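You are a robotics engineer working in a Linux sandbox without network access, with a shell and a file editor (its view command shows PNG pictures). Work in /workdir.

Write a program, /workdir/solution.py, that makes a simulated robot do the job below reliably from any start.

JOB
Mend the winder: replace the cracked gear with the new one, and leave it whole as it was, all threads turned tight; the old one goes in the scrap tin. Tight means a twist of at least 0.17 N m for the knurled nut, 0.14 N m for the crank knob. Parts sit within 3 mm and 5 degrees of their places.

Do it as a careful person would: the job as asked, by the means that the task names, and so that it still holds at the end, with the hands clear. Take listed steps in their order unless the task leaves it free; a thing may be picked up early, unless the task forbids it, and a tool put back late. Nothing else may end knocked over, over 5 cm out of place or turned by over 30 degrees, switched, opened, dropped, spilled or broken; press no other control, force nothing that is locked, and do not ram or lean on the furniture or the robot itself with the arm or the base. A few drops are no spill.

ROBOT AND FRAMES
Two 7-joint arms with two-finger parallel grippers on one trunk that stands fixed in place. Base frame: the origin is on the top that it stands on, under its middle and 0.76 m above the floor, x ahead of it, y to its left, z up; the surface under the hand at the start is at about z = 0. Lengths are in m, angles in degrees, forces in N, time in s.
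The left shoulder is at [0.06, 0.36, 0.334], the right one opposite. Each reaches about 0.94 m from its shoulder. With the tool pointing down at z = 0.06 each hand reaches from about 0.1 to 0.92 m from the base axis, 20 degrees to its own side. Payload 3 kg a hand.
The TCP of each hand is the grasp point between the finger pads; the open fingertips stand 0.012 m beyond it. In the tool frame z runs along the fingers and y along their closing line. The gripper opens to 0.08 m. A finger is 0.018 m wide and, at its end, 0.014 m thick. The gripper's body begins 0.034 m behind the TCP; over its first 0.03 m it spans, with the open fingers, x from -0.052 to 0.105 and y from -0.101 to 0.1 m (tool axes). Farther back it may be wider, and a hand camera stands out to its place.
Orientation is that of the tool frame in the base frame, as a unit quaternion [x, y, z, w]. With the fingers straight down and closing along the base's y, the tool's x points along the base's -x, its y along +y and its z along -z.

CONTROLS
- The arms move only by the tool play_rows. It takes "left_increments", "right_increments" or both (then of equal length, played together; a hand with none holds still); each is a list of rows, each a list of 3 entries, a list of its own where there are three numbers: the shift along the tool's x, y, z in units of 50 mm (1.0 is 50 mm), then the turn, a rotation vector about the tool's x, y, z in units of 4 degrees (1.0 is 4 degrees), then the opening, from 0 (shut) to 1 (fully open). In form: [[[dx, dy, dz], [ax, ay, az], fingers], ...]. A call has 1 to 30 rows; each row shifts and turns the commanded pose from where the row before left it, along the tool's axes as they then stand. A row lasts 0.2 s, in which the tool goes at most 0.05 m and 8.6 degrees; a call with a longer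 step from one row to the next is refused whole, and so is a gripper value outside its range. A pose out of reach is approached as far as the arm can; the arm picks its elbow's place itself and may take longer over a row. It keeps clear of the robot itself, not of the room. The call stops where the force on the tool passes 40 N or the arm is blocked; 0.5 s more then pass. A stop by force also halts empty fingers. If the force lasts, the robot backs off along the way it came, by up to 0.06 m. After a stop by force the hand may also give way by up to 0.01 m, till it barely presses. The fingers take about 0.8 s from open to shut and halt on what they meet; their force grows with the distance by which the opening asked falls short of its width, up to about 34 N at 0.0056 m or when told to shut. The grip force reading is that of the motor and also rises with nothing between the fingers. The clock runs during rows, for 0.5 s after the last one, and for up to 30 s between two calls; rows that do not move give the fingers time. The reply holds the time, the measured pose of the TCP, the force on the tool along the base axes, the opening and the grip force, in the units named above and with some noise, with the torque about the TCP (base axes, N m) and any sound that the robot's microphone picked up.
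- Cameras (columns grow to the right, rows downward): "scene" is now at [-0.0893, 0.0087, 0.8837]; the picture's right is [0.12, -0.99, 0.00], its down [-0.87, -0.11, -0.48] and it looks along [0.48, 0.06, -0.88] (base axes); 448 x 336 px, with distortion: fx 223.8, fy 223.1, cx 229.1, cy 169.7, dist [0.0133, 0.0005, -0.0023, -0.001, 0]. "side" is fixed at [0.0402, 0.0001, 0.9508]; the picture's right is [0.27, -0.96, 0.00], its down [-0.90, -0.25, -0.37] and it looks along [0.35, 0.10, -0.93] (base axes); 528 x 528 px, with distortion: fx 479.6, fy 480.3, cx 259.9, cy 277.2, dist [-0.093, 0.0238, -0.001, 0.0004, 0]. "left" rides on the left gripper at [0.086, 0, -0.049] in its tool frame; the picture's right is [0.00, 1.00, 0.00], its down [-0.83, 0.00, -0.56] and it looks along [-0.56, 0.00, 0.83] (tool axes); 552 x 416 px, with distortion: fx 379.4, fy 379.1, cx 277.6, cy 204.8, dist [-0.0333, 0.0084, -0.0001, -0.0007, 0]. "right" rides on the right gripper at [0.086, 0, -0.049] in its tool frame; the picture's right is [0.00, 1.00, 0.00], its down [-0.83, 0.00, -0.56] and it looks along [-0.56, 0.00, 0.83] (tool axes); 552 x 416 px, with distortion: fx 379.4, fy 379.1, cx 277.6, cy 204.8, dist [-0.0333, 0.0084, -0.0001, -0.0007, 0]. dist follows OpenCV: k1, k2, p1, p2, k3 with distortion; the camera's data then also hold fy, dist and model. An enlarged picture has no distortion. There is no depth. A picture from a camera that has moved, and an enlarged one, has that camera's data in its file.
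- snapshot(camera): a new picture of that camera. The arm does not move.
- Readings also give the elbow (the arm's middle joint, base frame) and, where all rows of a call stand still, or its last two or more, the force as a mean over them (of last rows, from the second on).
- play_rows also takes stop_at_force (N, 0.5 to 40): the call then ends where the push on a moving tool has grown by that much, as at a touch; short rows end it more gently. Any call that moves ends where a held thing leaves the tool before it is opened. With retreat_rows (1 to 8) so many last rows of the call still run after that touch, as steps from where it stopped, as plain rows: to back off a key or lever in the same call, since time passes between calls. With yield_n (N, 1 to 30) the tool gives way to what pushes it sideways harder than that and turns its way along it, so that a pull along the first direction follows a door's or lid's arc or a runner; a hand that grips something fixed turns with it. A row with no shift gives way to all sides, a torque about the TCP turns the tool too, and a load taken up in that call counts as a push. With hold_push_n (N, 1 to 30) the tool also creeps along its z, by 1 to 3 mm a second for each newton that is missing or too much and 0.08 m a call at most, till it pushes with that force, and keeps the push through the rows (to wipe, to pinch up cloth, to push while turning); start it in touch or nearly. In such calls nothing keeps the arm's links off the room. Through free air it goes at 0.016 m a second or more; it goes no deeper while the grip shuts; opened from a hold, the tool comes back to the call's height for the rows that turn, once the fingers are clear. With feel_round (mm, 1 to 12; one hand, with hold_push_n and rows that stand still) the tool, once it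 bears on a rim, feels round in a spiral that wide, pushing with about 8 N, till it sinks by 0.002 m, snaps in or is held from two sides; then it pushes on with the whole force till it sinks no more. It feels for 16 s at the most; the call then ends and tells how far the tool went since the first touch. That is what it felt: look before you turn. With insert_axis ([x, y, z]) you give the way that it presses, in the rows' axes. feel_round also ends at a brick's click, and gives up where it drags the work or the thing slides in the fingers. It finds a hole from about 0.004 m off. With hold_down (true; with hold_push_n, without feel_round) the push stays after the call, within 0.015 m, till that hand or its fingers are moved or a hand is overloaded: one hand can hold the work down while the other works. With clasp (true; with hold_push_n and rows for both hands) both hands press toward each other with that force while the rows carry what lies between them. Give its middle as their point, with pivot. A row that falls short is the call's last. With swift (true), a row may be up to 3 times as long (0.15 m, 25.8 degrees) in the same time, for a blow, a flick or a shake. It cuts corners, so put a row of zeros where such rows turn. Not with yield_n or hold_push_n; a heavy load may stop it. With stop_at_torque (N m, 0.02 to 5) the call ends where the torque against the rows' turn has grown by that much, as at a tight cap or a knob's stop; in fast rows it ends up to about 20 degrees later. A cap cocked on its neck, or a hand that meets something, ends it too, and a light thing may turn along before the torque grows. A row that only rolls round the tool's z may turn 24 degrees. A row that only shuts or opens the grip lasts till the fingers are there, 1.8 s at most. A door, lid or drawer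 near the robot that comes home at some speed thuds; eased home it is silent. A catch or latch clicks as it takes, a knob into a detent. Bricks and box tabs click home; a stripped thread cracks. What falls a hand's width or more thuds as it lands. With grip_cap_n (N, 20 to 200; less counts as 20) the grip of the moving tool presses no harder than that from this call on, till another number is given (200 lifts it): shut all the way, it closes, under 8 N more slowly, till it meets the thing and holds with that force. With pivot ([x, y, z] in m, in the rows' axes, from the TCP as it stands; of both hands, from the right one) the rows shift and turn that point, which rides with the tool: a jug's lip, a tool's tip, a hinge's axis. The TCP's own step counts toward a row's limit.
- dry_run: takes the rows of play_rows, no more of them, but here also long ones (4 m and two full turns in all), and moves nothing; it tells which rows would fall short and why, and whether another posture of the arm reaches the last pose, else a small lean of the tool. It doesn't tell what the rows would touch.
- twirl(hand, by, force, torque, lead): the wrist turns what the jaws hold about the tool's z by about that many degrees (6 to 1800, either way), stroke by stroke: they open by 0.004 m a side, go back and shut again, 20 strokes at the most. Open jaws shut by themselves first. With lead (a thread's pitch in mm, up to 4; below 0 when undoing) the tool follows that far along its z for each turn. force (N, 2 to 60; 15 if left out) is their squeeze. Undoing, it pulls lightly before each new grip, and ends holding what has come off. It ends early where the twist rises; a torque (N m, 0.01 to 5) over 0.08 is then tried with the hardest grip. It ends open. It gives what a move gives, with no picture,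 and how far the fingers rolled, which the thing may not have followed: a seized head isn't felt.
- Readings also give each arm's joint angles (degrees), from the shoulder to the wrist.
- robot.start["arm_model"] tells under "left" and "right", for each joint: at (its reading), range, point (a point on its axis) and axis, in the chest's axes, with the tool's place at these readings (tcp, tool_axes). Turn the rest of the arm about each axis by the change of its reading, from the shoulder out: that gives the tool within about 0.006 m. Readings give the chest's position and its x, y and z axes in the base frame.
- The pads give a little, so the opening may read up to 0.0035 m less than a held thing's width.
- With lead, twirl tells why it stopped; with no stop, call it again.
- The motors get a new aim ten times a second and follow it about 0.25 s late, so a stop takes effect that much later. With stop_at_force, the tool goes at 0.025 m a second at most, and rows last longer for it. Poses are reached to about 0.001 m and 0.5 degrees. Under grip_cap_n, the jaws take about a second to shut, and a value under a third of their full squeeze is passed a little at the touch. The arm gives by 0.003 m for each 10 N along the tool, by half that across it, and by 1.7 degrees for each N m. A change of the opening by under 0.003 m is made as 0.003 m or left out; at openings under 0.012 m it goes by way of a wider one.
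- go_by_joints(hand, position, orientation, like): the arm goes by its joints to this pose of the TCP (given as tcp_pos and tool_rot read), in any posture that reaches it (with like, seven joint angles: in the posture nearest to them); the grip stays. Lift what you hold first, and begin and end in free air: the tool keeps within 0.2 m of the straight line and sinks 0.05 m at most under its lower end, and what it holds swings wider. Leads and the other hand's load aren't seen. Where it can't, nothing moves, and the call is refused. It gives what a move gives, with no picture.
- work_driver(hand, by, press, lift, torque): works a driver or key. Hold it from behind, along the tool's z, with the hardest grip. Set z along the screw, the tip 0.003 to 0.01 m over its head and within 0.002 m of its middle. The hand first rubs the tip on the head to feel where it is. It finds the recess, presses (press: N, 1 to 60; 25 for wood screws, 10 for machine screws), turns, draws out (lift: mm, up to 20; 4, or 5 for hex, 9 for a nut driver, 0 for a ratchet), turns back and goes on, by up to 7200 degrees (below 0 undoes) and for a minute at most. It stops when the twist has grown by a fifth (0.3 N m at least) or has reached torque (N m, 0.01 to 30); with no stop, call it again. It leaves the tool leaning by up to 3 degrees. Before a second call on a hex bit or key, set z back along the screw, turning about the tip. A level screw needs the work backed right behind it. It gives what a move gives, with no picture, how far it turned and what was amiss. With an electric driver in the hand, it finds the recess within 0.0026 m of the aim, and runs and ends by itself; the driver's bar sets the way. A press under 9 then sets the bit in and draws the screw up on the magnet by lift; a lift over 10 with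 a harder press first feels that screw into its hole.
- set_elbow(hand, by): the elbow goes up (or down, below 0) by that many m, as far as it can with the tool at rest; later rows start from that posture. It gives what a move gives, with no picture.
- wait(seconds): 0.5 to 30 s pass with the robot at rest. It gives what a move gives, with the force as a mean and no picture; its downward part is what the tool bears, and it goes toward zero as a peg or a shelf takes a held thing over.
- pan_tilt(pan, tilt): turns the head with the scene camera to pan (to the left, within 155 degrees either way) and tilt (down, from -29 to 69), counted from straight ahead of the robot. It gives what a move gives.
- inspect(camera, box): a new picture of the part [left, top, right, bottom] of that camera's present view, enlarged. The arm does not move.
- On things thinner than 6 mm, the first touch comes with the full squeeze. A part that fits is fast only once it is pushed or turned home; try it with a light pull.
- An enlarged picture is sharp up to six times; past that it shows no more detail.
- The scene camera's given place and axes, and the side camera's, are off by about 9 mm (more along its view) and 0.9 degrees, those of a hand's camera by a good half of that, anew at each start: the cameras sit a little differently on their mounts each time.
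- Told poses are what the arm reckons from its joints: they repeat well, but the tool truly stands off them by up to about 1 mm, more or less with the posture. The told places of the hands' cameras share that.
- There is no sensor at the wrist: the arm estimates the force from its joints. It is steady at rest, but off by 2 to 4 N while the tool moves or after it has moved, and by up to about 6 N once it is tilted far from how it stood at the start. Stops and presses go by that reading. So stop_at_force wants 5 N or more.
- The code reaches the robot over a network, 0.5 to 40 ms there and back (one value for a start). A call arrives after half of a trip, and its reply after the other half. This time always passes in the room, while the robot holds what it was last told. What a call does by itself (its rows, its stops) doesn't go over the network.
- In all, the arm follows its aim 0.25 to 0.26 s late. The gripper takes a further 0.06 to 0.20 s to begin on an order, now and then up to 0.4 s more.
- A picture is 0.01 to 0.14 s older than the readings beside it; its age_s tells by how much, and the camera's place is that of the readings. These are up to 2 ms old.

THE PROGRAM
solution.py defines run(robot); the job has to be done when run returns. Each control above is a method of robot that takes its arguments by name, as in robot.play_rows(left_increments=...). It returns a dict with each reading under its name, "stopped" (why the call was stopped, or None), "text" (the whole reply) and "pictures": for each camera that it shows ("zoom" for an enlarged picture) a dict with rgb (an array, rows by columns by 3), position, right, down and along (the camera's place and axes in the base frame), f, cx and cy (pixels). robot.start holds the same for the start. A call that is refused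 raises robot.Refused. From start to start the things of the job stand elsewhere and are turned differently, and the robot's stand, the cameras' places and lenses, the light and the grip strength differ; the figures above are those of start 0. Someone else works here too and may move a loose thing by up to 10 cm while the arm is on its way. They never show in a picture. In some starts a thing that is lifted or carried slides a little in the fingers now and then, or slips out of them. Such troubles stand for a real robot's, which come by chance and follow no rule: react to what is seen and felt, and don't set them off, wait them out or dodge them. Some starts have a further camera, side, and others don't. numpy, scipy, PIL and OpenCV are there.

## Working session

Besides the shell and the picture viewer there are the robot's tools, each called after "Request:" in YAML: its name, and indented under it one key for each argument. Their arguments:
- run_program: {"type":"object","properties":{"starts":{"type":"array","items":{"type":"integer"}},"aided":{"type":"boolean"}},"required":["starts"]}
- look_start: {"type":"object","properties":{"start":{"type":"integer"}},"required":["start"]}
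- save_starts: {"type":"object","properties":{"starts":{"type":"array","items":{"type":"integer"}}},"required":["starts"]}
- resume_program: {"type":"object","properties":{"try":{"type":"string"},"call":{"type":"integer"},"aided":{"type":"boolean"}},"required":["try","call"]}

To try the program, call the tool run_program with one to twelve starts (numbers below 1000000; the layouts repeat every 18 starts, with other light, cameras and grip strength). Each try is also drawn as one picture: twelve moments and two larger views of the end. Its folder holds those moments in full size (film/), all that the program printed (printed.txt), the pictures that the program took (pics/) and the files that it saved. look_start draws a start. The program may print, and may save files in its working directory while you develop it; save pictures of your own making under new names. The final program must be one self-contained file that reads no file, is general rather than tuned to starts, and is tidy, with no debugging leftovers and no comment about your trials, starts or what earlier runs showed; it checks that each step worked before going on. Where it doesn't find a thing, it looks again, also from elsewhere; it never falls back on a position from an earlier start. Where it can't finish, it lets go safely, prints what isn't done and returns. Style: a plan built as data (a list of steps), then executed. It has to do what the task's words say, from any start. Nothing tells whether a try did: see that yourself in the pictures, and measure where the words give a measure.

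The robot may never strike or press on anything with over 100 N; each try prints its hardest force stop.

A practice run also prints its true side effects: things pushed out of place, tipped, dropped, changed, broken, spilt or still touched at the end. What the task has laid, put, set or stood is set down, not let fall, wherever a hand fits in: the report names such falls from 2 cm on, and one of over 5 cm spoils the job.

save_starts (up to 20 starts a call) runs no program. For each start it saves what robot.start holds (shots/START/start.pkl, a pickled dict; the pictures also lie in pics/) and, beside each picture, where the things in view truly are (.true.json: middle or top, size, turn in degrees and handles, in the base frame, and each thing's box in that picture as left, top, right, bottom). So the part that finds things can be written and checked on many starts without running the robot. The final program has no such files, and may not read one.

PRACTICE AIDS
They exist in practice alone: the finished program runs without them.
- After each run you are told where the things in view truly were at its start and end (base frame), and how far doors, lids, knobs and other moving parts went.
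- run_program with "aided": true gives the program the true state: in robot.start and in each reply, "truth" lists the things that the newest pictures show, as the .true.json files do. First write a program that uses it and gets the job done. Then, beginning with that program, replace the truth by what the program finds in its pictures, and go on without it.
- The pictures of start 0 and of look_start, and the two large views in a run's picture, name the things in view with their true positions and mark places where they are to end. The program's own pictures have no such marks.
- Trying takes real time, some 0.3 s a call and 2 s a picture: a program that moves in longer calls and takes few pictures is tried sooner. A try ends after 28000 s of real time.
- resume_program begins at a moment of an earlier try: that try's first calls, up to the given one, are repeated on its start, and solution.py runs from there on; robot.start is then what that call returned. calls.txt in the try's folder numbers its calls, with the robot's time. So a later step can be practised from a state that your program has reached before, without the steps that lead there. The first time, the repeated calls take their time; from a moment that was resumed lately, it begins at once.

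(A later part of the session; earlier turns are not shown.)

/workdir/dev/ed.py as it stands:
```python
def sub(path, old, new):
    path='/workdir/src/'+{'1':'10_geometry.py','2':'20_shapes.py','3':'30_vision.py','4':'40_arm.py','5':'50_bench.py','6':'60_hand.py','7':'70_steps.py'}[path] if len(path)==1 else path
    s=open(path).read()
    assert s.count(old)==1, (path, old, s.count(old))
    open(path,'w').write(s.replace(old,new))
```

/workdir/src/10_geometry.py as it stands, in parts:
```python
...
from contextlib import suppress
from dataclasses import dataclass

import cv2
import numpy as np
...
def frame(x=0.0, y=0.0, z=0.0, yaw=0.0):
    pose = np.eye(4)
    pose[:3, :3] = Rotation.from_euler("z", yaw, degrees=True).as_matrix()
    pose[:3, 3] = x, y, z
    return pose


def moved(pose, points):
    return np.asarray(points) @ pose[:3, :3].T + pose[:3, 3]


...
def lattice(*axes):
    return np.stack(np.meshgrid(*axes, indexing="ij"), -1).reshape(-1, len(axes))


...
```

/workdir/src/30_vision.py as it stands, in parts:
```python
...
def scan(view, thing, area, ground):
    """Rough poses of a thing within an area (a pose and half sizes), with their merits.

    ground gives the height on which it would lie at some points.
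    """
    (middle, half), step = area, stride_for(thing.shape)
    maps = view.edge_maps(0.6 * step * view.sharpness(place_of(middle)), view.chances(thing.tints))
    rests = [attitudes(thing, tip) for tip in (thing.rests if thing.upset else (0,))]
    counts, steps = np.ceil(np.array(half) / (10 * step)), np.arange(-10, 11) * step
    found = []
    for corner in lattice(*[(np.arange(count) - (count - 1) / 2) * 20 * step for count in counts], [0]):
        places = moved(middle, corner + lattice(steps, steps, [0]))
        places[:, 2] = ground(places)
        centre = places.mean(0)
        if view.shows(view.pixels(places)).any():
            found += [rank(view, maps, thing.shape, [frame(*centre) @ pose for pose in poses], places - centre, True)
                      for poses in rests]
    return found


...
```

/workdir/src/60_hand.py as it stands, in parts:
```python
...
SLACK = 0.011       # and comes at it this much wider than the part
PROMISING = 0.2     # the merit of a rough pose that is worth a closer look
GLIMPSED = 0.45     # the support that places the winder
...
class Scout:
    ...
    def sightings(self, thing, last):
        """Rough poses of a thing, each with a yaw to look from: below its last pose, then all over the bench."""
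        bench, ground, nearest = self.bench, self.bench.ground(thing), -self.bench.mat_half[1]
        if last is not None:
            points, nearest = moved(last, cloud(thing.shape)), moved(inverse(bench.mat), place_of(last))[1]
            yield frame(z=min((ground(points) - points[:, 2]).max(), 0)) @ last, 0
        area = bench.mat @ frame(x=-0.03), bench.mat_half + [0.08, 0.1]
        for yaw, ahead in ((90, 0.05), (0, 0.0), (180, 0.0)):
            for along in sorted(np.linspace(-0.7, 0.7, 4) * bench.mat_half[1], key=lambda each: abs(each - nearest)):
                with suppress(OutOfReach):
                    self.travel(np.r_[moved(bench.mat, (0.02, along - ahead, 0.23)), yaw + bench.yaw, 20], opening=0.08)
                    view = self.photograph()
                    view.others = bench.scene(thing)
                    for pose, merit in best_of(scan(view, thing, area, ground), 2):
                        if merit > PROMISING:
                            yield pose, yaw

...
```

```bash
cd /workdir && cat src/70_steps* && cat dev/hooks.py dev/build.sh dev/drop.py
```

```text
# ---------------------------------------------------------------- the steps

PITCH, THREAD_LENGTH = 0.001, 0.006
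REGRIP = 0.009      # the fingers open by this much between two strokes
TIN_BOTTOM = 0.004
LEFT_HAND_AWAY, LEFT_POSTURE = np.array([0.4, 0.62, 0.443, 0, 0]), [25, -40, -47, 124, -28, 86, -12]
# The calibration's stances, in the winder's frame: far ones first, then near the right nut.
FAR_LOOKS = [(0, -0.10, 0.25, 0, 0), (0, -0.12, 0.25, 90, 0), (0, -0.10, 0.25, 180, 0)]
NEAR_LOOKS = [(0, -0.132, 0.12, 200, 0), (0, -0.132, 0.12, 140, 0), (0, -0.165, 0.13, 90, 22), (0, -0.132, 0.12, 70, 0),
              (0, -0.132, 0.12, 0, 0), (-0.035, -0.132, 0.12, 0, -18)]


def clear_left_hand(hand):
    arm = Arm(hand.robot, "left")
    arm.move(at_height(arm.stance, LEFT_HAND_AWAY[2])).play()
    arm.go_like(LEFT_HAND_AWAY, LEFT_POSTURE)


def scene_views(robot):
    yield View(robot.start["pictures"]["scene"])
    for pan in (0, 20, -20):
        robot.pan_tilt(pan=pan, tilt=60)
        yield View(robot.snapshot(camera="scene")["pictures"]["scene"])


def find_winder(hand):
    """Find the mat, and the winder on it, roughly with the head's camera."""
    bench, steps = hand.bench, np.linspace(-0.035, 0.035, 25)
    for view in scene_views(hand.robot):
        found = find_mat(view)
        if found:
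            mat, bench.mat_half, island = found
            bench.set_winder(frame(z=MAT_THICKNESS) @ island)
            trials = [bench.base.pose @ frame(yaw=half + turn) for half in (0, 180) for turn in range(-4, 5, 2)]
            pose, merit = rank(view, view.edge_maps(1.0), bench.assembly(bench.base.pose), trials,
                               lattice(steps, steps, [0]))
            if merit > 0.3:
                bench.set_winder(pose)
                bench.mat = frame(z=MAT_THICKNESS) @ mat
                return
    raise Trouble("the winder is nowhere to be seen")


def calibrate_camera(hand):
    """Calibrate the hand camera's mount, and place the winder exactly, from views all round it."""
    bench, views = hand.bench, []
    marks = [bench.things[name] for name in ("plate", "right nut", "left nut")]
    for looks, margin, reach in ((FAR_LOOKS, 0.3, 0.02), (NEAR_LOOKS, 0.02, 0.006)):
        for *point, yaw, tilt in looks:
            with suppress(OutOfReach):
                hand.travel(np.r_[moved(bench.base.pose, point), yaw + bench.yaw, tilt], opening=0.08)
                views.append(hand.photograph(moved(marks[1].pose, cloud(NUT)), margin))
                if len(views) == 1:
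                    whole = bench.assembly(bench.base.pose)
                    place_winder(bench, capture(views[0], whole, bench.base.pose, 0.045, np.arange(-5, 5.1)))
        for view in views:
            view.others = bench.scene(*marks)
        shape = bench.assembly(bench.base.pose, marks)
        hand.mount, pose, support = calibrate(views, hand.mount, shape, bench.base.pose, reach)
        place_winder(bench, pose)
    if len(views) < 6 or support < GLIMPSED:
        raise Trouble("the camera could not be calibrated")


def place_winder(bench, pose):
    """Take a better pose of the winder, and with it of the mat that was seen round it."""
    bench.mat = frame(*place_of(pose) - place_of(bench.base.pose)) @ bench.mat
    bench.set_winder(frame(*place_of(pose), yaw_of(pose)))


def find(hand, thing):
    if thing.pose is None:
        hand.search(thing)


def room_to_turn(hand, part, stance):
    """The yaws between which the hand can turn a threaded part."""
    low, high = np.clip(np.array(part.thread.room) + hand.bench.yaw, *YAWS)
    while high - low > 50:
        if not hand.arm.reaches(at_yaw(stance, low - 10)):
            low += 15
        elif not hand.arm.reaches(at_yaw(stance, high + 10)):
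            high -= 15
        else:
            return low, high
    raise Trouble(f"the wrist has no room to turn the {part.name}")


def unscrew(hand, part):
    """Turn a part up its thread, stroke by stroke, until it follows a light pull; it ends in the fingers."""
    arm, stance = hand.arm, hand.approach(part)
    seat = hand.bench.seat_of(part)[2, 3] + part.hold.height * MM
    low, high = room_to_turn(hand, part, stance)
    while stance[2] < seat + part.entry * MM:
        arm.move(at_yaw(stance, low), turn=SPIN).grip(0)
        stance = raised(stance, PITCH * (high - low) / 360)
        arm.move(at_yaw(stance, high), turn=SPIN).play(free=False, grip_cap_n=FULL_GRIP)
        if not hand.pinches():
            raise Trouble(f"the fingers have lost the {part.name}")
        if stance[2] > seat + THREAD_LENGTH - PITCH:
            before = arm.height
            arm.move(raised(arm.stance, 0.0035)).rest().play(free=False)
            if arm.height - before > 0.0015:
                part.pose = frame(*stance_of(arm.tool)[:3] - UP * part.hold.height * MM)
                hand.take_hold(part)
                return
            arm.move(at_yaw(stance, high))
        arm.grip(hand.width + REGRIP)
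    raise Trouble(f"the {part.name} does not come off its thread")


def grasp(hand, part):
    """Get a part into the fingers, off its thread if it is on one."""
    if not part.mounted:
        hand.stand_up(part)
        hand.pick(part)
    elif part.thread:
        unscrew(hand, part)
    else:
        hand.pick(part)
        part.turn = yaw_of(inverse(hand.bench.things[part.bearer].pose) @ part.pose)


def take_off(hand, part):
    """Take a part off the winder and stand it on the mat."""
    if part.mounted:
        grasp(hand, part)
        hand.lift()
        if part.thread:
            hand.arm.move(at_yaw(hand.arm.stance, part.hold.yaw + hand.bench.yaw), turn=SPIN).play()
        hand.park()
    hand.stand_up(part)


def lies_in(thing, tin):
    return np.abs((inverse(tin.pose) @ thing.pose)[:2, 3]).max() < 0.03


def scrap(hand, gear, tin):
    """Lay the old gear in the tin; the new one is to go in turned as that one was."""
    if not lies_in(gear, tin) or hand.stance_round(gear) is not None:
        hand.expect(tin, hand.look_closely(tin))
        grasp(hand, gear)
        hand.lift()
        hand.set_down(moved(tin.pose, (0, 0, TIN_BOTTOM)), gear.hold.yaw + hand.bench.yaw)
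    if not lies_in(gear, tin):
        raise Trouble("the cracked gear is not in the tin")
    hand.bench.things["new gear"].turn = gear.turn


def put_on(hand, part):
    """Set a part on its bearer; a threaded one is turned until its thread takes."""
    bench, arm = hand.bench, hand.arm
    if part.mounted and (part.thread or bench.is_seated(part)):
        return
    take_off(hand, part)
    bearer, yaw = bench.things[part.bearer], part.hold.yaw + bench.yaw
    over = moved(bench.seat_of(part), (0, 0, part.hold.height * MM + HOVER))
    hand.travel(np.r_[over, yaw, part.hold.tilt], opening=0.08)
    hand.expect(bearer, hand.examine(bearer))
    hand.pick(part)
    if abs(arm.stance[4] - part.hold.tilt) > 3:
        hand.lift()
        hand.park()
        hand.pick(part)
    hand.lift()
    goal = hand.facing(bench.seat_of(part), yaw, part.period)
    hand.travel(hand.stance_for(goal))
    if hand.has_slid() and (part.thread or abs(hand.stance_for(goal)[4] - part.hold.tilt) > 8):
        raise Trouble(f"the {part.name} has slid in the fingers")
    goal = start_thread(hand, goal, yaw) if part.thread else hand.fit_on(goal, 0.0015)
    part.mounted = True
    hand.let_go(goal)
    hand.expect(part, hand.examine(part))
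    if not (part.thread or bench.is_seated(part)):
        raise Trouble(f"the {part.name} is not in its place")


def start_thread(hand, goal, yaw):
    """Set the held part on its thread and give it a first stroke; returns the pose that it went to."""
    arm, part = hand.arm, hand.held
    low, high = room_to_turn(hand, part, arm.stance)
    hand.descend(raised(hand.stance_for(goal), part.entry * MM + 0.004), 0, 8)
    goal = hand.facing(goal, high, 1)
    arm.move(at_height(hand.stance_for(goal), arm.stance[2]), turn=SPIN).play()
    goal = hand.fit_on(goal, THREAD_LENGTH + 0.0013)
    arm.move(raised(at_yaw(arm.stance, low), -0.001 - PITCH * (high - low) / 360), turn=SPIN).play(free=False)
    arm.grip(hand.width + REGRIP).move(at_yaw(arm.stance, yaw), turn=SPIN)
    return goal


def felt_twist(hand, start, end, squeeze):
    """One stroke from start to end; returns the twist that the part resists with, as it goes when let go."""
    arm = hand.arm
    arm.move(start, turn=SPIN).grip(0).move(end, turn=SPIN).rest(3).play(free=False, grip_cap_n=squeeze)
    held = arm.reading("moment")[2]
    arm.grip(hand.width + REGRIP).rest(3).play(free=False)
    return held - arm.reading("moment")[2]


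def screw_home(hand, part):
    """Run a part down its thread with a light grip, then tighten it in short strokes, measuring the twist."""
    put_on(hand, part)
    bench, arm, stance = hand.bench, hand.arm, hand.approach(part)
    seat = bench.seat_of(part)[2, 3] + part.hold.height * MM
    low, high = room_to_turn(hand, part, stance)

    def run_down(stance, press):
        lower = at_height(stance, max(stance[2] - PITCH * (high - low) / 360, seat))
        arm.move(at_yaw(stance, high), turn=SPIN).grip(0).move(raised(at_yaw(lower, low), -press), turn=SPIN)
        arm.grip(hand.width + REGRIP).play(free=False, grip_cap_n=LIGHT_GRIP)
        return lower

    while stance[2] > seat:
        stance = run_down(stance, 0.0007 if stance[2] > seat + 0.002 else 0)
    stance = at_height(stance, seat)
    for count in range(20):
        start = low + 10 + count * 7 % 40
        twist = felt_twist(hand, at_yaw(stance, start), at_yaw(stance, start - 6), FIRM_GRIP if count < 8 else FULL_GRIP)
        if twist > part.thread.twist + 0.06:
            break
        if twist < 0.08:
            run_down(stance, 0)
    else:
        raise Trouble(f"the {part.name} does not come tight")
    back = at_yaw(stance, part.hold.yaw + bench.yaw)
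    arm.move(back, turn=SPIN).play()
    arm.move(raised(back, HOVER)).rest().play()
    hand.expect(part, hand.examine(part))
    if not bench.is_seated(part):
        take_off(hand, part)
        raise Trouble(f"the {part.name} came tight before it was down on its seat")
    print(f"the {part.name} holds a twist of {twist:.2f} N m")


def turn_back(hand, crank):
    """Fitting the parts may have turned the gears: lead the crank by its handle back to where it stood."""
    bench, arm = hand.bench, hand.arm

    def at_handle(pose):
        return np.r_[moved(pose, np.array(HANDLE) * MM), yaw_of(pose), 0]

    for _ in range(3):
        hand.travel(raised(at_handle(crank.pose), HOVER), opening=0.034)
        hand.expect(crank, hand.examine(crank))
        error = wrapped(yaw_of(crank.pose) - bench.yaw - crank.turn)
        if abs(error) < 3:
            return
        if hand.descend(at_handle(crank.pose), 0.004, 8) > 0.0015:
            raise Trouble("the fingers met something on their way to the crank's handle")
        arm.grip(0).play(free=False, grip_cap_n=LIGHT_GRIP)
        crank.pose = crank.pose @ frame(yaw=-error)
        arm.move(at_handle(crank.pose), 0.001).rest().grip(0.034).play(free=False)
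    raise Trouble("the crank does not turn back")


def withdraw(hand):
    hand.travel(at_height(hand.arm.stance, 0.26), opening=0.08)


PLAN = [
    (find_winder,),
    (clear_left_hand,),
    (calibrate_camera,),
    (find, "tin"),
    (find, "new gear"),
    (take_off, "cone"),
    (take_off, "knob"),
    (take_off, "crank"),
    (take_off, "right nut"),
    (take_off, "left nut"),
    (take_off, "plate"),
    (scrap, "cracked gear", "tin"),
    (put_on, "new gear"),
    (put_on, "plate"),
    (put_on, "left nut"),
    (screw_home, "left nut"),
    (put_on, "right nut"),
    (screw_home, "right nut"),
    (put_on, "crank"),
    (put_on, "knob"),
    (screw_home, "knob"),
    (put_on, "cone"),
    (turn_back, "crank"),
    (withdraw,),
]


# ---------------------------------------------------------------- carrying out the plan

ATTEMPTS = 7


def describe(step):
    return " ".join([step[0].__name__.replace("_", " "), *step[1:2]])


def empty_hand(hand):
    """Park what the fingers hold, or note that it is gone; leave the hand clear of the work."""
    arm, part = hand.arm, hand.held
    arm.rows = []
    if part:
        arm.rest(3).play(free=False)
        if arm.reading("opening") > 0.005:
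            if not hand.pinches():
                part.upset, hand.width = True, arm.reading("opening")
            hand.lift()
            hand.park()
            return
        part.pose, part.mounted, part.missing, hand.held = arm.tool @ hand.in_hand, False, True, None
    if arm.stance[2] < 0.2:
        arm.grip(arm.reading("opening") + 0.008).move(raised(arm.stance, HOVER), GENTLE).play(stop_at_force=15)


def attempt(hand, step):
    """Carry out a step, recovering from its troubles; tells whether it got done."""
    things = hand.bench.things
    for count in range(ATTEMPTS):
        try:
            if count:
                empty_hand(hand)
            hand.untwist()
            for thing in things.values():
                if thing.missing:
                    hand.search(thing)
            step[0](hand, *[things[name] for name in step[1:]])
            return True
        except (Trouble, hand.robot.Refused) as trouble:
            print(f"{describe(step)}: {trouble}")
    return False


def stand_down(hand):
    """Give up safely: put down whatever is still held, if need be on what is right below, and withdraw."""
    with suppress(Trouble, hand.robot.Refused):
        empty_hand(hand)
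    with suppress(Trouble, hand.robot.Refused):
        if hand.held:
            hand.descend(at_height(hand.arm.stance, hand.bench.floor), 0.03, 6)
            hand.let_go(hand.arm.tool @ hand.in_hand)
        if hand.bench.mat is not None:
            withdraw(hand)


def run(robot):
    hand = Hand(robot, Bench())
    for number, step in enumerate(PLAN):
        if not attempt(hand, step):
            stand_down(hand)
            print("not done:", ", ".join(map(describe, PLAN[number:])))
            return
    print("the winder is mended")


# ================================================================ dev hooks
import time as _time, pickle as _pickle, os as _os, sys as _sys
np.set_printoptions(suppress=True, linewidth=200, precision=2)
_T0=_time.time(); _S={'n':0,'t':0,'truth':{},'calls':0}
_print=print; _LOG=open('log.txt','a')
def _log(*a): _print('[%4.0f %4.0f c%d]'%(_time.time()-_T0,_S['t'],_S['calls']),*a,flush=True,file=_LOG)
def print(*a): _print(*a); _log('PRINT',*a)
def _show(T): return '%s y%.1f l%.1f'%(np.round(T[:3,3]*1000,1),yaw_of(T),lean_of(T))
def _st(s): return str(np.round(s*[1e3,1e3,1e3,1,1],1))
class _Robot:
    def __init__(s,r): s.r=r; s.start=r.start; s.Refused=r.Refused
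    def __getattr__(s,k):
        f=getattr(s.r,k)
        def g(**kw):
            rep=f(**kw); _S['calls']+=1; _S['t']=rep.get('time',_S['t'])
            if rep.get('truth'): _S['truth']=rep['truth']
            if k=='dry_run':
                if 'every row' not in rep['text']: _log('  dry:',rep['text'][:160].replace('\n',' '))
            elif k!='inspect':
                ks=[l[:110] for l in rep['text'].split('\n') if l and not l.startswith(('left_','right_','chest','head','time','right joints','left joints'))]
                if ks: _log('  TXT',ks)
            return rep
        return g
_play=Arm.play
def _p(self,free=True,**o):
    want=self.stance.copy(); n=len(self.rows)
    try: return _play(self,free,**o)
    finally:
        m=stance_of(self.tool); _log('  play',n,o if o else '','at',_st(m),'e',_st(m-want),'F',self.reading('contact_force'),'Mz',self.reading('moment')[2],'op',self.reading('opening'),self.reading('grip_force'),'J',self.reading('joint angles')[[0,2,6]].round())
Arm.play=_p
_refine=refine; _LAST=[]
def refine(view,shape,pose,freedom,*a):
    r=_refine(view,shape,pose,freedom,*a); _LAST.append((view,shape,pose,r)); del _LAST[:-8]; return r
def _save(tag,items,**more):
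    _S['n']+=1; v=items[-1][0]; name='%03d_%s'%(_S['n'],tag.replace(' ','_'))
    im=(255*(v.rgb[:,:,::-1]/255)**0.7).astype(np.uint8).copy()
    for j,(v_,shape,_,r) in enumerate(items):
        pts,_w=v_.edges(shape,r[0],500)
        for p in v.pixels(moved(r[0],pts)): cv2.circle(im,(int(p[0]*8),int(p[1]*8)),6,(0,255,0) if j==len(items)-1 else (255,0,255),-1,cv2.LINE_AA,3)
    cv2.putText(im,' '.join('%.2f'%i[3][1] for i in items),(3,400),0,0.7,(0,255,255),2); cv2.imwrite(name+'.jpg',im)
    _pickle.dump(dict(rgb=v.rgb.astype(np.uint8),focal=v.focal,centre=v.centre,lens=v.lens,tool=v.tool,pose=v.pose,fits=[(i[2],i[3]) for i in items],truth=_S['truth'],state=_state(_S['hand']),**more),open(name+'.pkl','wb'))
    return name
def _true(thing):
    key={'right nut':'knurled nut','left nut':'knurled nut','knob':'crank knob','plate':'bridge plate','cone':'winding cone','tin':'scrap tin'}.get(thing.name,thing.name)
    c=[t for t in _S['truth'] if t['name']==key]
    if not c or thing.pose is None: return ''
    t=min(c,key=lambda t:np.linalg.norm(np.array(t.get('centre',t.get('top')))[:2]-thing.pose[:2,3]))
    return 'TRUE %s y%s t%s %s'%(t.get('centre',t.get('top')),t.get('yaw'),t.get('tilt'),t.get('foot_top_z'))
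_ex=Scout.examine
def _e(self,thing,*a,**k):
    del _LAST[:]; before=thing.pose; b0=self.bench.base.pose; t=_time.time(); st=_state(self); ok=_ex(self,thing,*a,**k)
    name=_save(thing.name,list(_LAST)[-2:],before=st); d=inverse(before)@thing.pose
    _log(name,'OK' if ok else 'NOT SEEN','sup',[round(float(i[3][1]),2) for i in _LAST],_show(thing.pose),'d',_show(d),'base d',_show(inverse(b0)@self.bench.base.pose)[:-5],_true(thing),'%.1fs'%(_time.time()-t))
    return ok
Scout.examine=_e
_mo=Scout.make_out
def _m(self,thing):
    del _LAST[:]; t=_time.time(); st=_state(self); ok=_mo(self,thing); items=sorted(_LAST,key=lambda i:i[3][1])
    name=_save('out '+thing.name,items[-1:],before=st)
    _log(name,'OK' if ok else 'NOT SEEN',[(int(lean_of(i[3][0])),round(float(i[3][1]),2)) for i in items[::-1]],_show(items[-1][3][0]),'mid',middle_of(moved(items[-1][3][0],cloud(thing.shape)))*1e3,'M' if thing.mounted else 'U' if thing.upset else 'S',_true(thing),'%.1fs'%(_time.time()-t))
    return ok
Scout.make_out=_m
_ga=Hand.gauge
def _g(self,view,part,guess,*a,**k):
    del _LAST[:]; r=_ga(self,view,part,guess,*a,**k); name=_save('hand '+part.name,list(_LAST)[-1:],guess=guess); s,t=change_between(guess,r[0])
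    _log(name,'sup %.2f'%r[1],'shift',s*1e3,'turn',t,_true(part)); return r
Hand.gauge=_g
_hs=Hand.has_slid
def _h(self):
    r=_hs(self); _log('SLID' if r else 'firm',self.held.name,'unmoved %.2f'%_LAST[-1][3][1]); return r
Hand.has_slid=_h
_scan=scan
def scan(view,thing,area,*a):
    t=_time.time(); r=_scan(view,thing,area,*a)
    if area[1][0]>0.05 and r:
        top=best_of(r,4); name=_save('scan '+thing.name,[(view,thing.shape,f[0],f) for f in top[2::-1]])
        _log(name,[(_show(p),round(float(s),2)) for p,s in top],_true(thing),'%.1fs'%(_time.time()-t))
    return r
_cal=calibrate
def calibrate(views,mount,shape,pose,reach):
    t=_time.time(); r=_cal(views,mount,shape,pose,reach); s,u=change_between(mount,r[0]); _log('calib',len(views),s*1e3,u,_show(r[1]),'sup %.2f'%r[2],'%.1fs'%(_time.time()-t))
    if len(views)>4:
        for v in views:
            f=_refine(v,shape,r[1],np.array([.02,.02,.0001,.02,.02,.5])); _log('   ',_save('cal',[(v,shape,r[1],(r[1],f[1]))]),_show(inverse(r[1])@f[0]),'%.2f'%f[1])
    return r
_ft=felt_twist
def felt_twist(*a):
    r=_ft(*a); _log('TWIST %.2f'%r); return r
def _state(hand):
    b=hand.bench
    return dict(things={n:{k:v for k,v in vars(t).items() if k in('pose','mounted','turn','upset','missing','tints')} for n,t in b.things.items()},mat=b.mat,mat_half=b.mat_half,mount=hand.mount,held=hand.held.name if hand.held else None,in_hand=hand.in_hand,as_seen=hand.as_seen,width=hand.width,stance=hand.arm.stance,aim=hand.arm.aim,opening=hand.arm.opening,calls=_S['calls'])
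_attempt=attempt
def attempt(hand,step):
    _S['hand']=hand; k=PLAN.index(step); _S['step']=k
    _pickle.dump(dict(_state(hand),camera=vars(hand.camera)),open('state_%02d.pkl'%k,'wb'))
    _log('=== STEP',k,describe(step)); return _attempt(hand,step)
_sd=stand_down
def stand_down(hand): _log('=== STAND DOWN'); _sd(hand)
_run=run
def run(robot):
    robot=_Robot(robot); _S['seed']=int(abs(robot.start['right_tcp_pos'][0]*1e4+robot.start['pictures']['scene']['f']*1e3))
    if RESUME:
        s=_pickle.load(open(RESUME,'rb')); k=int(RESUME[-6:-4]); _S['calls']=s['calls']
        cam=View.__new__(View); vars(cam).update(s['camera']); hand=Hand.__new__(Hand)
        hand.robot,hand.bench,hand.arm,hand.camera=robot,Bench(),Arm(robot,'right'),cam
        hand.mount,hand.held,hand.in_hand,hand.as_seen,hand.width=s['mount'],None,None,None,s['width']
        for n,d in s['things'].items(): vars(hand.bench.things[n]).update(d)
        hand.bench.mat,hand.bench.mat_half=s['mat'],s['mat_half']; hand.arm.opening=s['opening']
        for step in PLAN[k:STOP]:
            if not attempt(hand,step): break
        return
    del PLAN[STOP:]
    _run(robot)
#!/bin/bash
# build.sh [stop-step] [resume-state] [extra.py]  (no args: dev build of the whole plan; "final": no hooks)
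cd /workdir
cat src/[1-9]*.py > solution.py
if [ "$1" != final ]; then cat dev/hooks.py >> solution.py; echo "STOP=${1:-99}; RESUME='${2:+/workdir/$2}'" >> solution.py; [ -n "$3" ] && cat $3 >> solution.py; fi
python3 -c "import ast;ast.parse(open('solution.py').read())" && wc -l solution.py

# ---- dev only: let go of carried parts on purpose, to practise the recovery
_DROP=dict(p=DROP_P if 'DROP_P' in globals() else 0.5,done=set(),rng=None)
_play2=Arm.play
def _pd(self,free=True,**o):
    hand=_S.get('hand'); D=_DROP
    if D['rng'] is None: D['rng']=np.random.default_rng(_S['seed'])
    if hand and hand.held and self is hand.arm and not o and free and len(self.rows)>5 and _sys._getframe(1).f_code.co_name=='travel' and _S['step'] not in D['done']:
        D['done'].add(_S['step'])
        if D['rng'].random()<D['p']:
            rows=self.rows; k=int(D['rng'].integers(1,len(rows)-2)); w=float(min((hand.width+0.004)/0.08,1))
            rows=rows[:k]+[[r[0],r[1],w] for r in rows[k:k+3]]
            for i in range(0,len(rows),30): self.reply=self.robot.play_rows(right_increments=rows[i:i+30])
            _log('DROPPED',hand.held.name,'row',k,'of',len(self.rows),'at',_st(stance_of(self.tool)))
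            self.rows=[]; self.rebase(); raise Trouble('dropped on purpose')
    return _play2(self,free,**o)
Arm.play=_pd
```

```bash
cd /workdir && cat dev/ed.py dev/off.py dev/r7.py dev/lg.sh; nproc; ls runs | tail -15
```

```text
def sub(path, old, new):
    path='/workdir/src/'+{'1':'10_geometry.py','2':'20_shapes.py','3':'30_vision.py','4':'40_arm.py','5':'50_bench.py','6':'60_hand.py','7':'70_steps.py'}[path] if len(path)==1 else path
    s=open(path).read()
    assert s.count(old)==1, (path, old, s.count(old))
    open(path,'w').write(s.replace(old,new))
import sys,glob,pickle,time,os
exec(''.join(open(f).read() for f in sorted(glob.glob('/workdir/src/[1-7]*.py'))))
np.set_printoptions(suppress=True,linewidth=200,precision=2)
def show(T): return '%s y%.1f l%.1f'%(np.round(T[:3,3]*1000,1),yaw_of(T),lean_of(T))
def load(f,mount=None,opening=None):
    d=pickle.load(open(f,'rb')); v=View.__new__(View); v.rgb=d['rgb'].astype(np.float32)
    v.focal,v.centre,v.lens,v.tool,v.others=d['focal'],d['centre'],d['lens'],d['tool'],[]
    v.pose=d['pose'] if mount is None else v.tool@mount
    s=d['state']; op=s['opening'] if opening is None else opening
    if op==0: op=s.get('width') or 0.025
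    v.jaws=fingers(op+MM); v.name=f; return v,d
def bench_of(s):
    b=Bench()
    for n,x in s['things'].items(): vars(b.things[n]).update(x)
    b.mat,b.mat_half=s['mat'],s['mat_half']; return b
def hand_of(v,s):
    h=Hand.__new__(Hand); h.bench=bench_of(s); h.photograph=lambda *a,**k:v; h.held=None; return h
def draw(v,items,gamma=0.7,text=''):
    im=(255*(v.rgb[:,:,::-1]/255)**gamma).astype(np.uint8).copy()
    for j,(shape,pose) in enumerate(items):
        pts,ways=v.edges(shape,pose,500)
        for p in v.pixels(moved(pose,pts)): cv2.circle(im,(int(p[0]*8),int(p[1]*8)),6,[(0,255,0),(255,0,255),(0,255,255),(255,255,0)][j%4],-1,cv2.LINE_AA,3)
    cv2.putText(im,v.name[-34:-4],(3,16),0,0.55,(0,255,255),1); cv2.putText(im,text,(3,400),0,0.7,(0,255,255),2)
    return im
def sheet(ims,out,cols=3,w=552):
    ims=[cv2.resize(i,(w,int(w*416/552)),interpolation=cv2.INTER_AREA) for i in ims]
    while len(ims)%cols: ims.append(np.zeros_like(ims[0]))
    cv2.imwrite(out,np.vstack([np.hstack(ims[r:r+cols]) for r in range(0,len(ims),cols)]))
def truth(d,name,near=None):
    key={'right nut':'knurled nut','left nut':'knurled nut','knob':'crank knob','plate':'bridge plate','cone':'winding cone','tin':'scrap tin'}.get(name,name)
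    return [(t.get('centre',t.get('top')),t.get('yaw'),t.get('tilt')) for t in d['truth'] if t['name']==key]
def old_mount(run):
    """recalibrate an old run's mount"""
    fn='/tmp/mount_%s.npy'%run
    if os.path.exists(fn): return np.load(fn)
    fs=sorted(glob.glob('/workdir/runs/%s/*_cal.pkl'%run)); v,d=load(fs[0]); m=inverse(v.tool)@v.pose
    views=[load(f,m)[0] for f in fs]; b=bench_of(d['state']); marks=[b.things[n] for n in('plate','right nut','left nut')]
    for v in views: v.others=b.scene(*marks)
    m2,pose,sup=calibrate(views,m,b.assembly(b.base.pose,marks),b.base.pose,0.006); print(run,'recal',change_between(m,m2),show(pose),sup)
    np.save(fn,m2); return m2
exec(open('/workdir/dev/off.py').read())
run,name=sys.argv[1:3]; m=old_mount(run) if run.startswith('021') else None; ims=[]; TT=[]
for f in [f for f in sorted(glob.glob('/workdir/runs/%s/[0-9][0-9][0-9]_%s.pkl'%(run,name.replace(' ','_'))))][:1]:
    v,d=load(f,m); b=bench_of(d['state']); t=b.things[name]; v.others=b.scene(t); TT+=list(v.tints_of(t.shape,t.pose)); print(f,len(TT))
for f in sorted(glob.glob('/workdir/runs/%s/[0-9]*_scan_%s.pkl'%(run,name.replace(' ','_'))))[:int(sys.argv[3])]:
    v,d=load(f,m,0.08); b=bench_of(d['state']); t=b.things[name]; t.pose=None; t.upset=True; t.tints=TT; v.others=b.scene(t); t0=time.time()
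    r=scan(v,t,(b.mat@frame(x=-0.03),b.mat_half+[0.08,0.1]),b.ground(t))
    print(os.path.basename(f),[(show(p),round(float(s),2)) for p,s in best_of(r,3)],truth(d,name)[-2:],'%.1fs'%(time.time()-t0))
    v.rgb*=(0.5+0.5*v.chances(t.tints))[...,None]; ims.append(draw(v,[(t.shape,p) for p,s in best_of(r,3)]))
sheet(ims[:6],'/tmp/m_%s.png'%name.replace(' ','_'))
#!/bin/bash
# lg.sh run from-pattern [to-pattern] : compact log
sed -n "/$2/,/${3:-NEVERMATCH}/p" /workdir/runs/$1/log.txt | grep -v " dry: " | grep -v "TXT \['stopped in row [0-9]* (right hand): the force on the tool changed" | sed -E "s/^\[ *[0-9]+ +([0-9]+) (c[0-9]+)\] */\1 \2 /; s/\{'stop_at_force': ([0-9]+)\}/sf\1/; s/\{'grip_cap_n': ([0-9]+)\}/cap\1/; s/ +/ /g; s/\[ /[/g; s/ \]/]/g; s/ [0-9.]+s$//; s/ l0\.0//g" | cut -c1-${W:-200}
2
019_start7
019_start8
020_start7
021_start1
021_start10
021_start12
021_start13
021_start15
021_start16
021_start17
021_start2
021_start3
021_start4
021_start6
021_start9
```

```bash
cd /workdir && cat > /tmp/e1.py <<'EOF'
exec(open('/workdir/dev/ed.py').read())
sub('3','''    counts, steps = np.ceil(np.array(half) / (10 * step)), np.arange(-10, 11) * step
    found = []
    for corner in lattice(*[(np.arange(count) - (count - 1) / 2) * 20 * step for count in counts], [0]):
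        places = moved(middle, corner + lattice(steps, steps, [0]))
''','''    lines = [np.arange(-each, each + step / 2, step) for each in half]
    found = []
    for tile in product(*[np.array_split(line, len(line) // 22 + 1) for line in lines]):
        places = moved(middle, lattice(*tile, [0]))
''')
sub('1','from dataclasses import dataclass\n','from dataclasses import dataclass\nfrom itertools import product\n')
sub('6','area = bench.mat @ frame(x=-0.03), bench.mat_half + [0.08, 0.1]','area = bench.mat @ frame(x=-0.045), bench.mat_half + [0.055, 0.1]')
EOF
python3 /tmp/e1.py && sed -i 's/b.mat@frame(x=-0.03),b.mat_half+\[0.08,0.1\]/b.mat@frame(x=-0.045),b.mat_half+[0.055,0.1]/' dev/r7.py && dev/build.sh && time python3 dev/r7.py 019_start0 crank 6
```

```text
1786 solution.py
/workdir/runs/019_start0/022_crank.pkl 54
078_scan_crank.pkl [('[494.7 115.1  24.3] y-64.3 l87.0', 0.17), ('[451.7 101.4  24.3] y115.7 l87.0', 0.15), ('[493.  125.3   8.3] y-75.0 l0.0', 0.14)] [([0.462, 0.128, 0.022], -155.0, 88)] 7.1s
081_scan_crank.pkl [('[ 290.8 -165.2   16.3] y-90.0 l87.0', 0.17), ('[ 299.1 -165.2   16.3] y90.0 l87.0', 0.14), ('[ 269.8 -165.2   16.3] y-90.0 l87.0', 0.14)] [([0.462, 0.128, 0.022], -155.0, 88)] 6.8s
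084_scan_crank.pkl [('[494.7 115.1  24.3] y-64.3 l87.0', 0.16), ('[481.1 122.8  24.3] y-64.3 l87.0', 0.14), ('[432.1 119.1   8.3] y90.0 l0.0', 0.12)] [([0.462, 0.128, 0.022], -155.0, 88)] 6.8s
086_scan_crank.pkl [('[494.7 115.1  24.3] y-64.3 l87.0', 0.19), ('[481.1 122.8  24.3] y-64.3 l87.0', 0.18), ('[ 573.3 -150.8   16.3] y-141.4 l87.0', 0.14)] [([0.462, 0.128, 0.022], -155.0, 88)] 6.9s
088_scan_crank.pkl [('[494.7 115.1  24.3] y-64.3 l87.0', 0.17), ('[458.7 101.4  24.3] y115.7 l87.0', 0.14), ('[360.8   4.4  40.3] y-90.0 l87.0', 0.14)] [([0.462, 0.128, 0.022], -155.0, 88)] 5.3s
091_scan_crank.pkl [('[494.7 115.1  24.3] y-64.3 l87.0', 0.13), ('[487.9 126.5  24.3] y-77.1 l87.0', 0.11), ('[311.6 144.3  24.3] y180.0 l87.0', 0.11)] [([0.462, 0.128, 0.022], -155.0, 88)] 5.8s
real	0m44.337s
user	0m46.944s
sys	0m0.493s
```

```bash
cd /workdir && sed -i 's/^PROMISING = 0.2     #/PROMISING = 0.15    #/' src/60_hand.py && grep -n PROMISING src/* && dev/build.sh
```

```text
src/60_hand.py:7:PROMISING = 0.15    # the merit of a rough pose that is worth a closer look
src/60_hand.py:179:                        if merit > PROMISING:
1786 solution.py
```

Request:
run_program:
  starts: [0,7,14,10]
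  aided: true

```text
start 0: the program ran to its end; ended at 651 s after 329 calls; force stops 0; side effects: none; picture: runs/022_start0/film.png
truly, at the start (base frame, m): large gear middle [0.355, 0.13, 0.047], turned -90.0 degrees; new gear middle [0.295, -0.07, 0.018], turned -90.0 degrees; bridge plate middle [0.355, 0.18, 0.051], turned -90.0 degrees; crank middle [0.355, 0.105, 0.081], turned -90.0 degrees; winding cone middle [0.355, 0.244, 0.105], turned -90.0 degrees; knurled nut middle [0.355, 0.312, 0.062], turned -90.0 degrees; knurled nut middle [0.355, 0.048, 0.062], turned -90.0 degrees; crank knob middle [0.355, 0.13, 0.08], turned -90.0 degrees; cracked gear middle [0.355, 0.201, 0.034], turned -90.0 degrees; scrap tin top [0.445, -0.095, 0.012], turned -90.0 degrees; clip jaw middle [0.838, 0.113, 0.346], turned to 1.9 degrees (shut -18.0, open 28.0); steel clip middle [0.847, 0.123, 0.338], turned -92.0 degrees; bottle cap middle [0.659, 0.555, 0.185], turned -78.0 degrees; winder leaflet middle [0.659, 0.078, 0.133], turned -90.0 degrees; phone charger middle [0.81, -0.154, 0.126], turned -90.0 degrees; aerial cable end middle [0.831, 0.217, 0.363]
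truly, at the end (base frame, m): large gear middle [0.355, 0.129, 0.047], turned -90.0 degrees; small gear middle [0.355, 0.243, 0.047], turned -90.0 degrees; new gear middle [0.355, 0.2, 0.034], turned -90.0 degrees; bridge plate middle [0.355, 0.18, 0.051], turned -90.0 degrees; crank middle [0.502, 0.097, 0.032], turned 23.0 degrees; winding cone middle [0.486, 0.294, 0.056], turned -73.0 degrees; knurled nut middle [0.355, 0.311, 0.062], turned -77.0 degrees; knurled nut middle [0.423, -0.036, 0.02], turned 167.0 degrees; crank knob middle [0.5, 0.008, 0.018], turned -98.0 degrees; cracked gear middle [0.446, -0.095, 0.022], turned -90.0 degrees; scrap tin top [0.445, -0.095, 0.012], turned -90.0 degrees; scrap tin middle [0.445, -0.095, 0.019], turned -90.0 degrees; winder leaflet middle [0.659, 0.078, 0.133], turned -90.0 degrees; winder base middle [0.355, 0.179, 0.068], turned -90.0 degrees; work board middle [0.375, 0.18, 0.004], turned -90.0 degrees; charging cable plug middle [0.325, -0.248, 0.003], turned -54.0 degrees
truly, parts that move: clip jaw turns from -18 (shut) to 28 (open) degrees: 1.9 at the start, 1.9 to 1.9 on the way, 1.9 at the end
the left nut holds a twist of 0.29 N m
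put on right nut: stopped in row 9 (right hand): the held thing left the tool; the commanded pose is now the measured one
put on right nut: the right nut is not to be seen where it should be
put on right nut: the hand cannot get at the right nut
put on right nut: the hand cannot get at the right nut
put on right nut: the hand cannot get at the right nut
put on right nut: the hand cannot get at the right nut
put on right nut: the hand cannot get at the right nut
not done: put on right nut, screw home right nut, put on crank, put on knob, screw home knob, put on cone, turn back crank, withdraw

start 7: the program ran to its end; ended at 1049 s after 520 calls; force stops 0; side effects: none; picture: runs/022_start7/film.png
truly, at the start (base frame, m): large gear middle [0.305, 0.08, 0.047], turned -90.0 degrees; new gear middle [0.168, -0.124, 0.018], turned 7.0 degrees; bridge plate middle [0.305, 0.13, 0.051], turned -90.0 degrees; crank middle [0.305, 0.055, 0.081], turned -90.0 degrees; winding cone middle [0.305, 0.194, 0.105], turned -90.0 degrees; knurled nut middle [0.305, 0.262, 0.062], turned -90.0 degrees; knurled nut middle [0.305, -0.002, 0.062], turned -90.0 degrees; crank knob middle [0.305, 0.08, 0.08], turned -90.0 degrees; cracked gear middle [0.305, 0.151, 0.034], turned -90.0 degrees; scrap tin top [0.395, -0.145, 0.012], turned -90.0 degrees; bottle cap middle [0.609, 0.505, 0.185], turned -78.0 degrees; string loop middle [0.798, -0.067, 0.439]; adapter plug middle [0.777, -0.225, 0.279], turned -90.0 degrees; butterfly ornament middle [0.795, 0.353, 0.295], turned -90.0 degrees; adapter cord middle [0.779, -0.221, 0.23]; clip jaw middle [0.788, 0.063, 0.346], turned to 1.9 degrees (shut -18.0, open 28.0)
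truly, at the end (base frame, m): large gear middle [0.303, 0.079, 0.047], turned -90.0 degrees; small gear middle [0.304, 0.193, 0.047], turned -90.0 degrees; new gear middle [0.304, 0.15, 0.034], turned 13.0 degrees; bridge plate middle [0.304, 0.129, 0.051], turned -90.0 degrees; crank middle [0.304, 0.055, 0.081], turned -88.0 degrees; winding cone middle [0.304, 0.194, 0.105], turned -90.0 degrees; knurled nut middle [0.304, 0.261, 0.062], turned -71.0 degrees; knurled nut middle [0.303, -0.003, 0.062], turned 121.0 degrees; crank knob middle [0.304, 0.079, 0.08], turned 132.0 degrees; cracked gear middle [0.395, -0.145, 0.022], turned -90.0 degrees; scrap tin top [0.395, -0.145, 0.012], turned -90.0 degrees; winder base middle [0.304, 0.129, 0.068], turned -90.0 degrees; work board middle [0.325, 0.13, 0.004], turned -90.0 degrees; scrap tin middle [0.395, -0.145, 0.019], turned -90.0 degrees; bottle cap middle [0.609, 0.505, 0.185], turned -78.0 degrees; winder leaflet middle [0.612, 0.1, 0.133], turned -88.0 degrees
truly, parts that move: clip jaw turns from -18 (shut) to 28 (open) degrees: 1.9 at the start, 1.9 to 1.9 on the way, 1.9 at the end; adapter switch slides from 0 (shut) to 2 (open) mm: -0 at the start, -0 to -0 on the way, -0 at the end
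the left nut holds a twist of 0.24 N m
put on right nut: stopped in row 8 (right hand): the held thing left the tool; the commanded pose is now the measured one
the right nut holds a twist of 0.30 N m
the knob holds a twist of 0.21 N m
the winder is mended

start 14: the program ran to its end; ended at 972 s after 486 calls; force stops 0; side effects: none; picture: runs/022_start14/film.png
truly, at the start (base frame, m): large gear middle [0.355, 0.03, 0.047], turned -90.0 degrees; new gear middle [0.217, -0.156, 0.018], turned 2.0 degrees; bridge plate middle [0.355, 0.08, 0.051], turned -90.0 degrees; crank middle [0.355, 0.005, 0.081], turned -90.0 degrees; winding cone middle [0.355, 0.144, 0.105], turned -90.0 degrees; knurled nut middle [0.355, 0.212, 0.062], turned -90.0 degrees; knurled nut middle [0.355, -0.052, 0.062], turned -90.0 degrees; crank knob middle [0.355, 0.03, 0.08], turned -90.0 degrees; cracked gear middle [0.355, 0.101, 0.034], turned -90.0 degrees; scrap tin top [0.445, -0.195, 0.012], turned -90.0 degrees; adapter plug middle [0.827, -0.275, 0.279], turned -90.0 degrees; aerial cable end middle [0.831, 0.117, 0.363]; adapter cord middle [0.829, -0.271, 0.23]; wide cable plug middle [0.777, -0.258, 0.124], turned -90.0 degrees; string loop middle [0.848, -0.117, 0.439]; adapter switch middle [0.821, -0.252, 0.16], slid to -0.0 (shut 0.0, open 0.002)
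truly, at the end (base frame, m): large gear middle [0.353, 0.029, 0.047], turned -89.0 degrees; small gear middle [0.354, 0.143, 0.047], turned -90.0 degrees; new gear middle [0.354, 0.1, 0.034], turned 13.0 degrees; bridge plate middle [0.354, 0.079, 0.051], turned -90.0 degrees; crank middle [0.355, 0.005, 0.081], turned -88.0 degrees; winding cone middle [0.354, 0.143, 0.105], turned -90.0 degrees; knurled nut middle [0.353, 0.211, 0.062], turned -81.0 degrees; knurled nut middle [0.354, -0.053, 0.062], turned 127.0 degrees; crank knob middle [0.354, 0.029, 0.08], turned 139.0 degrees; cracked gear middle [0.446, -0.195, 0.022], turned -90.0 degrees; scrap tin top [0.445, -0.195, 0.012], turned -90.0 degrees; winder base middle [0.354, 0.079, 0.068], turned -90.0 degrees; work board middle [0.375, 0.08, 0.004], turned -90.0 degrees; scrap tin middle [0.445, -0.195, 0.019], turned -90.0 degrees; winder leaflet middle [0.655, 0.048, 0.133], turned -90.0 degrees; bottle cap middle [0.659, 0.455, 0.185], turned -78.0 degrees
truly, parts that move: adapter switch slides from 0 (shut) to 2 (open) mm: -0 at the start, -0 to -0 on the way, -0 at the end
the left nut holds a twist of 0.25 N m
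the right nut holds a twist of 0.24 N m
the knob holds a twist of 0.25 N m
the winder is mended

start 10: the program ran to its end; ended at 456 s after 222 calls; force stops 0; side effects: none; picture: runs/022_start10/film.png
truly, at the start (base frame, m): large gear middle [0.355, 0.13, 0.047], turned -90.0 degrees; new gear middle [0.295, -0.07, 0.018], turned -90.0 degrees; bridge plate middle [0.355, 0.18, 0.051], turned -90.0 degrees; crank middle [0.355, 0.105, 0.081], turned -90.0 degrees; winding cone middle [0.355, 0.244, 0.105], turned -90.0 degrees; knurled nut middle [0.355, 0.312, 0.062], turned -90.0 degrees; knurled nut middle [0.355, 0.048, 0.062], turned -90.0 degrees; crank knob middle [0.355, 0.13, 0.08], turned -90.0 degrees; cracked gear middle [0.355, 0.201, 0.034], turned -90.0 degrees; scrap tin top [0.445, -0.095, 0.012], turned -90.0 degrees; bottle cap middle [0.659, 0.555, 0.185], turned -78.0 degrees; water bottle middle [0.659, 0.555, 0.094], turned -78.0 degrees; crumpled tissue middle [0.618, 0.471, 0.008], its own corners [[0.61, 0.495, 0.0], [0.6, 0.459, 0.0], [0.626, 0.451, 0.0], [0.641, 0.487, 0.0]], 56% lying open; butterfly ornament middle [0.845, 0.403, 0.295], turned -90.0 degrees; scrap tin middle [0.445, -0.095, 0.019], turned -90.0 degrees; string loop middle [0.848, -0.018, 0.439]
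truly, at the end (base frame, m): large gear middle [0.354, 0.13, 0.047], turned -90.0 degrees; small gear middle [0.354, 0.244, 0.047], turned -90.0 degrees; new gear middle [0.317, 0.175, 0.042], turned -48.0 degrees; bridge plate middle [0.251, 0.181, 0.013], turned -90.0 degrees; crank middle [0.502, 0.097, 0.032], turned 23.0 degrees; winding cone middle [0.485, 0.295, 0.056], turned -70.0 degrees; knurled nut middle [0.491, 0.158, 0.014], turned -136.0 degrees; knurled nut middle [0.464, 0.007, 0.014], turned -104.0 degrees; crank knob middle [0.501, 0.008, 0.018], turned -105.0 degrees; cracked gear middle [0.445, -0.095, 0.022], turned -90.0 degrees; scrap tin top [0.445, -0.095, 0.012], turned -90.0 degrees; winder base middle [0.354, 0.18, 0.068], turned -90.0 degrees; work board middle [0.375, 0.18, 0.004], turned -90.0 degrees; winder leaflet middle [0.666, 0.127, 0.133], turned -90.0 degrees; bottle cap middle [0.659, 0.555, 0.185], turned -78.0 degrees; scrap tin middle [0.445, -0.095, 0.019], turned -90.0 degrees
truly, parts that move: clip jaw turns from -18 (shut) to 28 (open) degrees: 1.9 at the start, 1.9 to 1.9 on the way, 1.9 at the end
put on new gear: stopped in row 15 (right hand): the held thing left the tool; the commanded pose is now the measured one
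put on new gear: the hand cannot get at the new gear
put on new gear: the hand cannot get at the new gear
put on new gear: the hand cannot get at the new gear
put on new gear: the hand cannot get at the new gear
put on new gear: the hand cannot get at the new gear
put on new gear: the hand cannot get at the new gear
not done: put on new gear, put on plate, put on left nut, screw home left nut, put on right nut, screw home right nut, put on crank, put on knob, screw home knob, put on cone, turn back crank, withdraw
```

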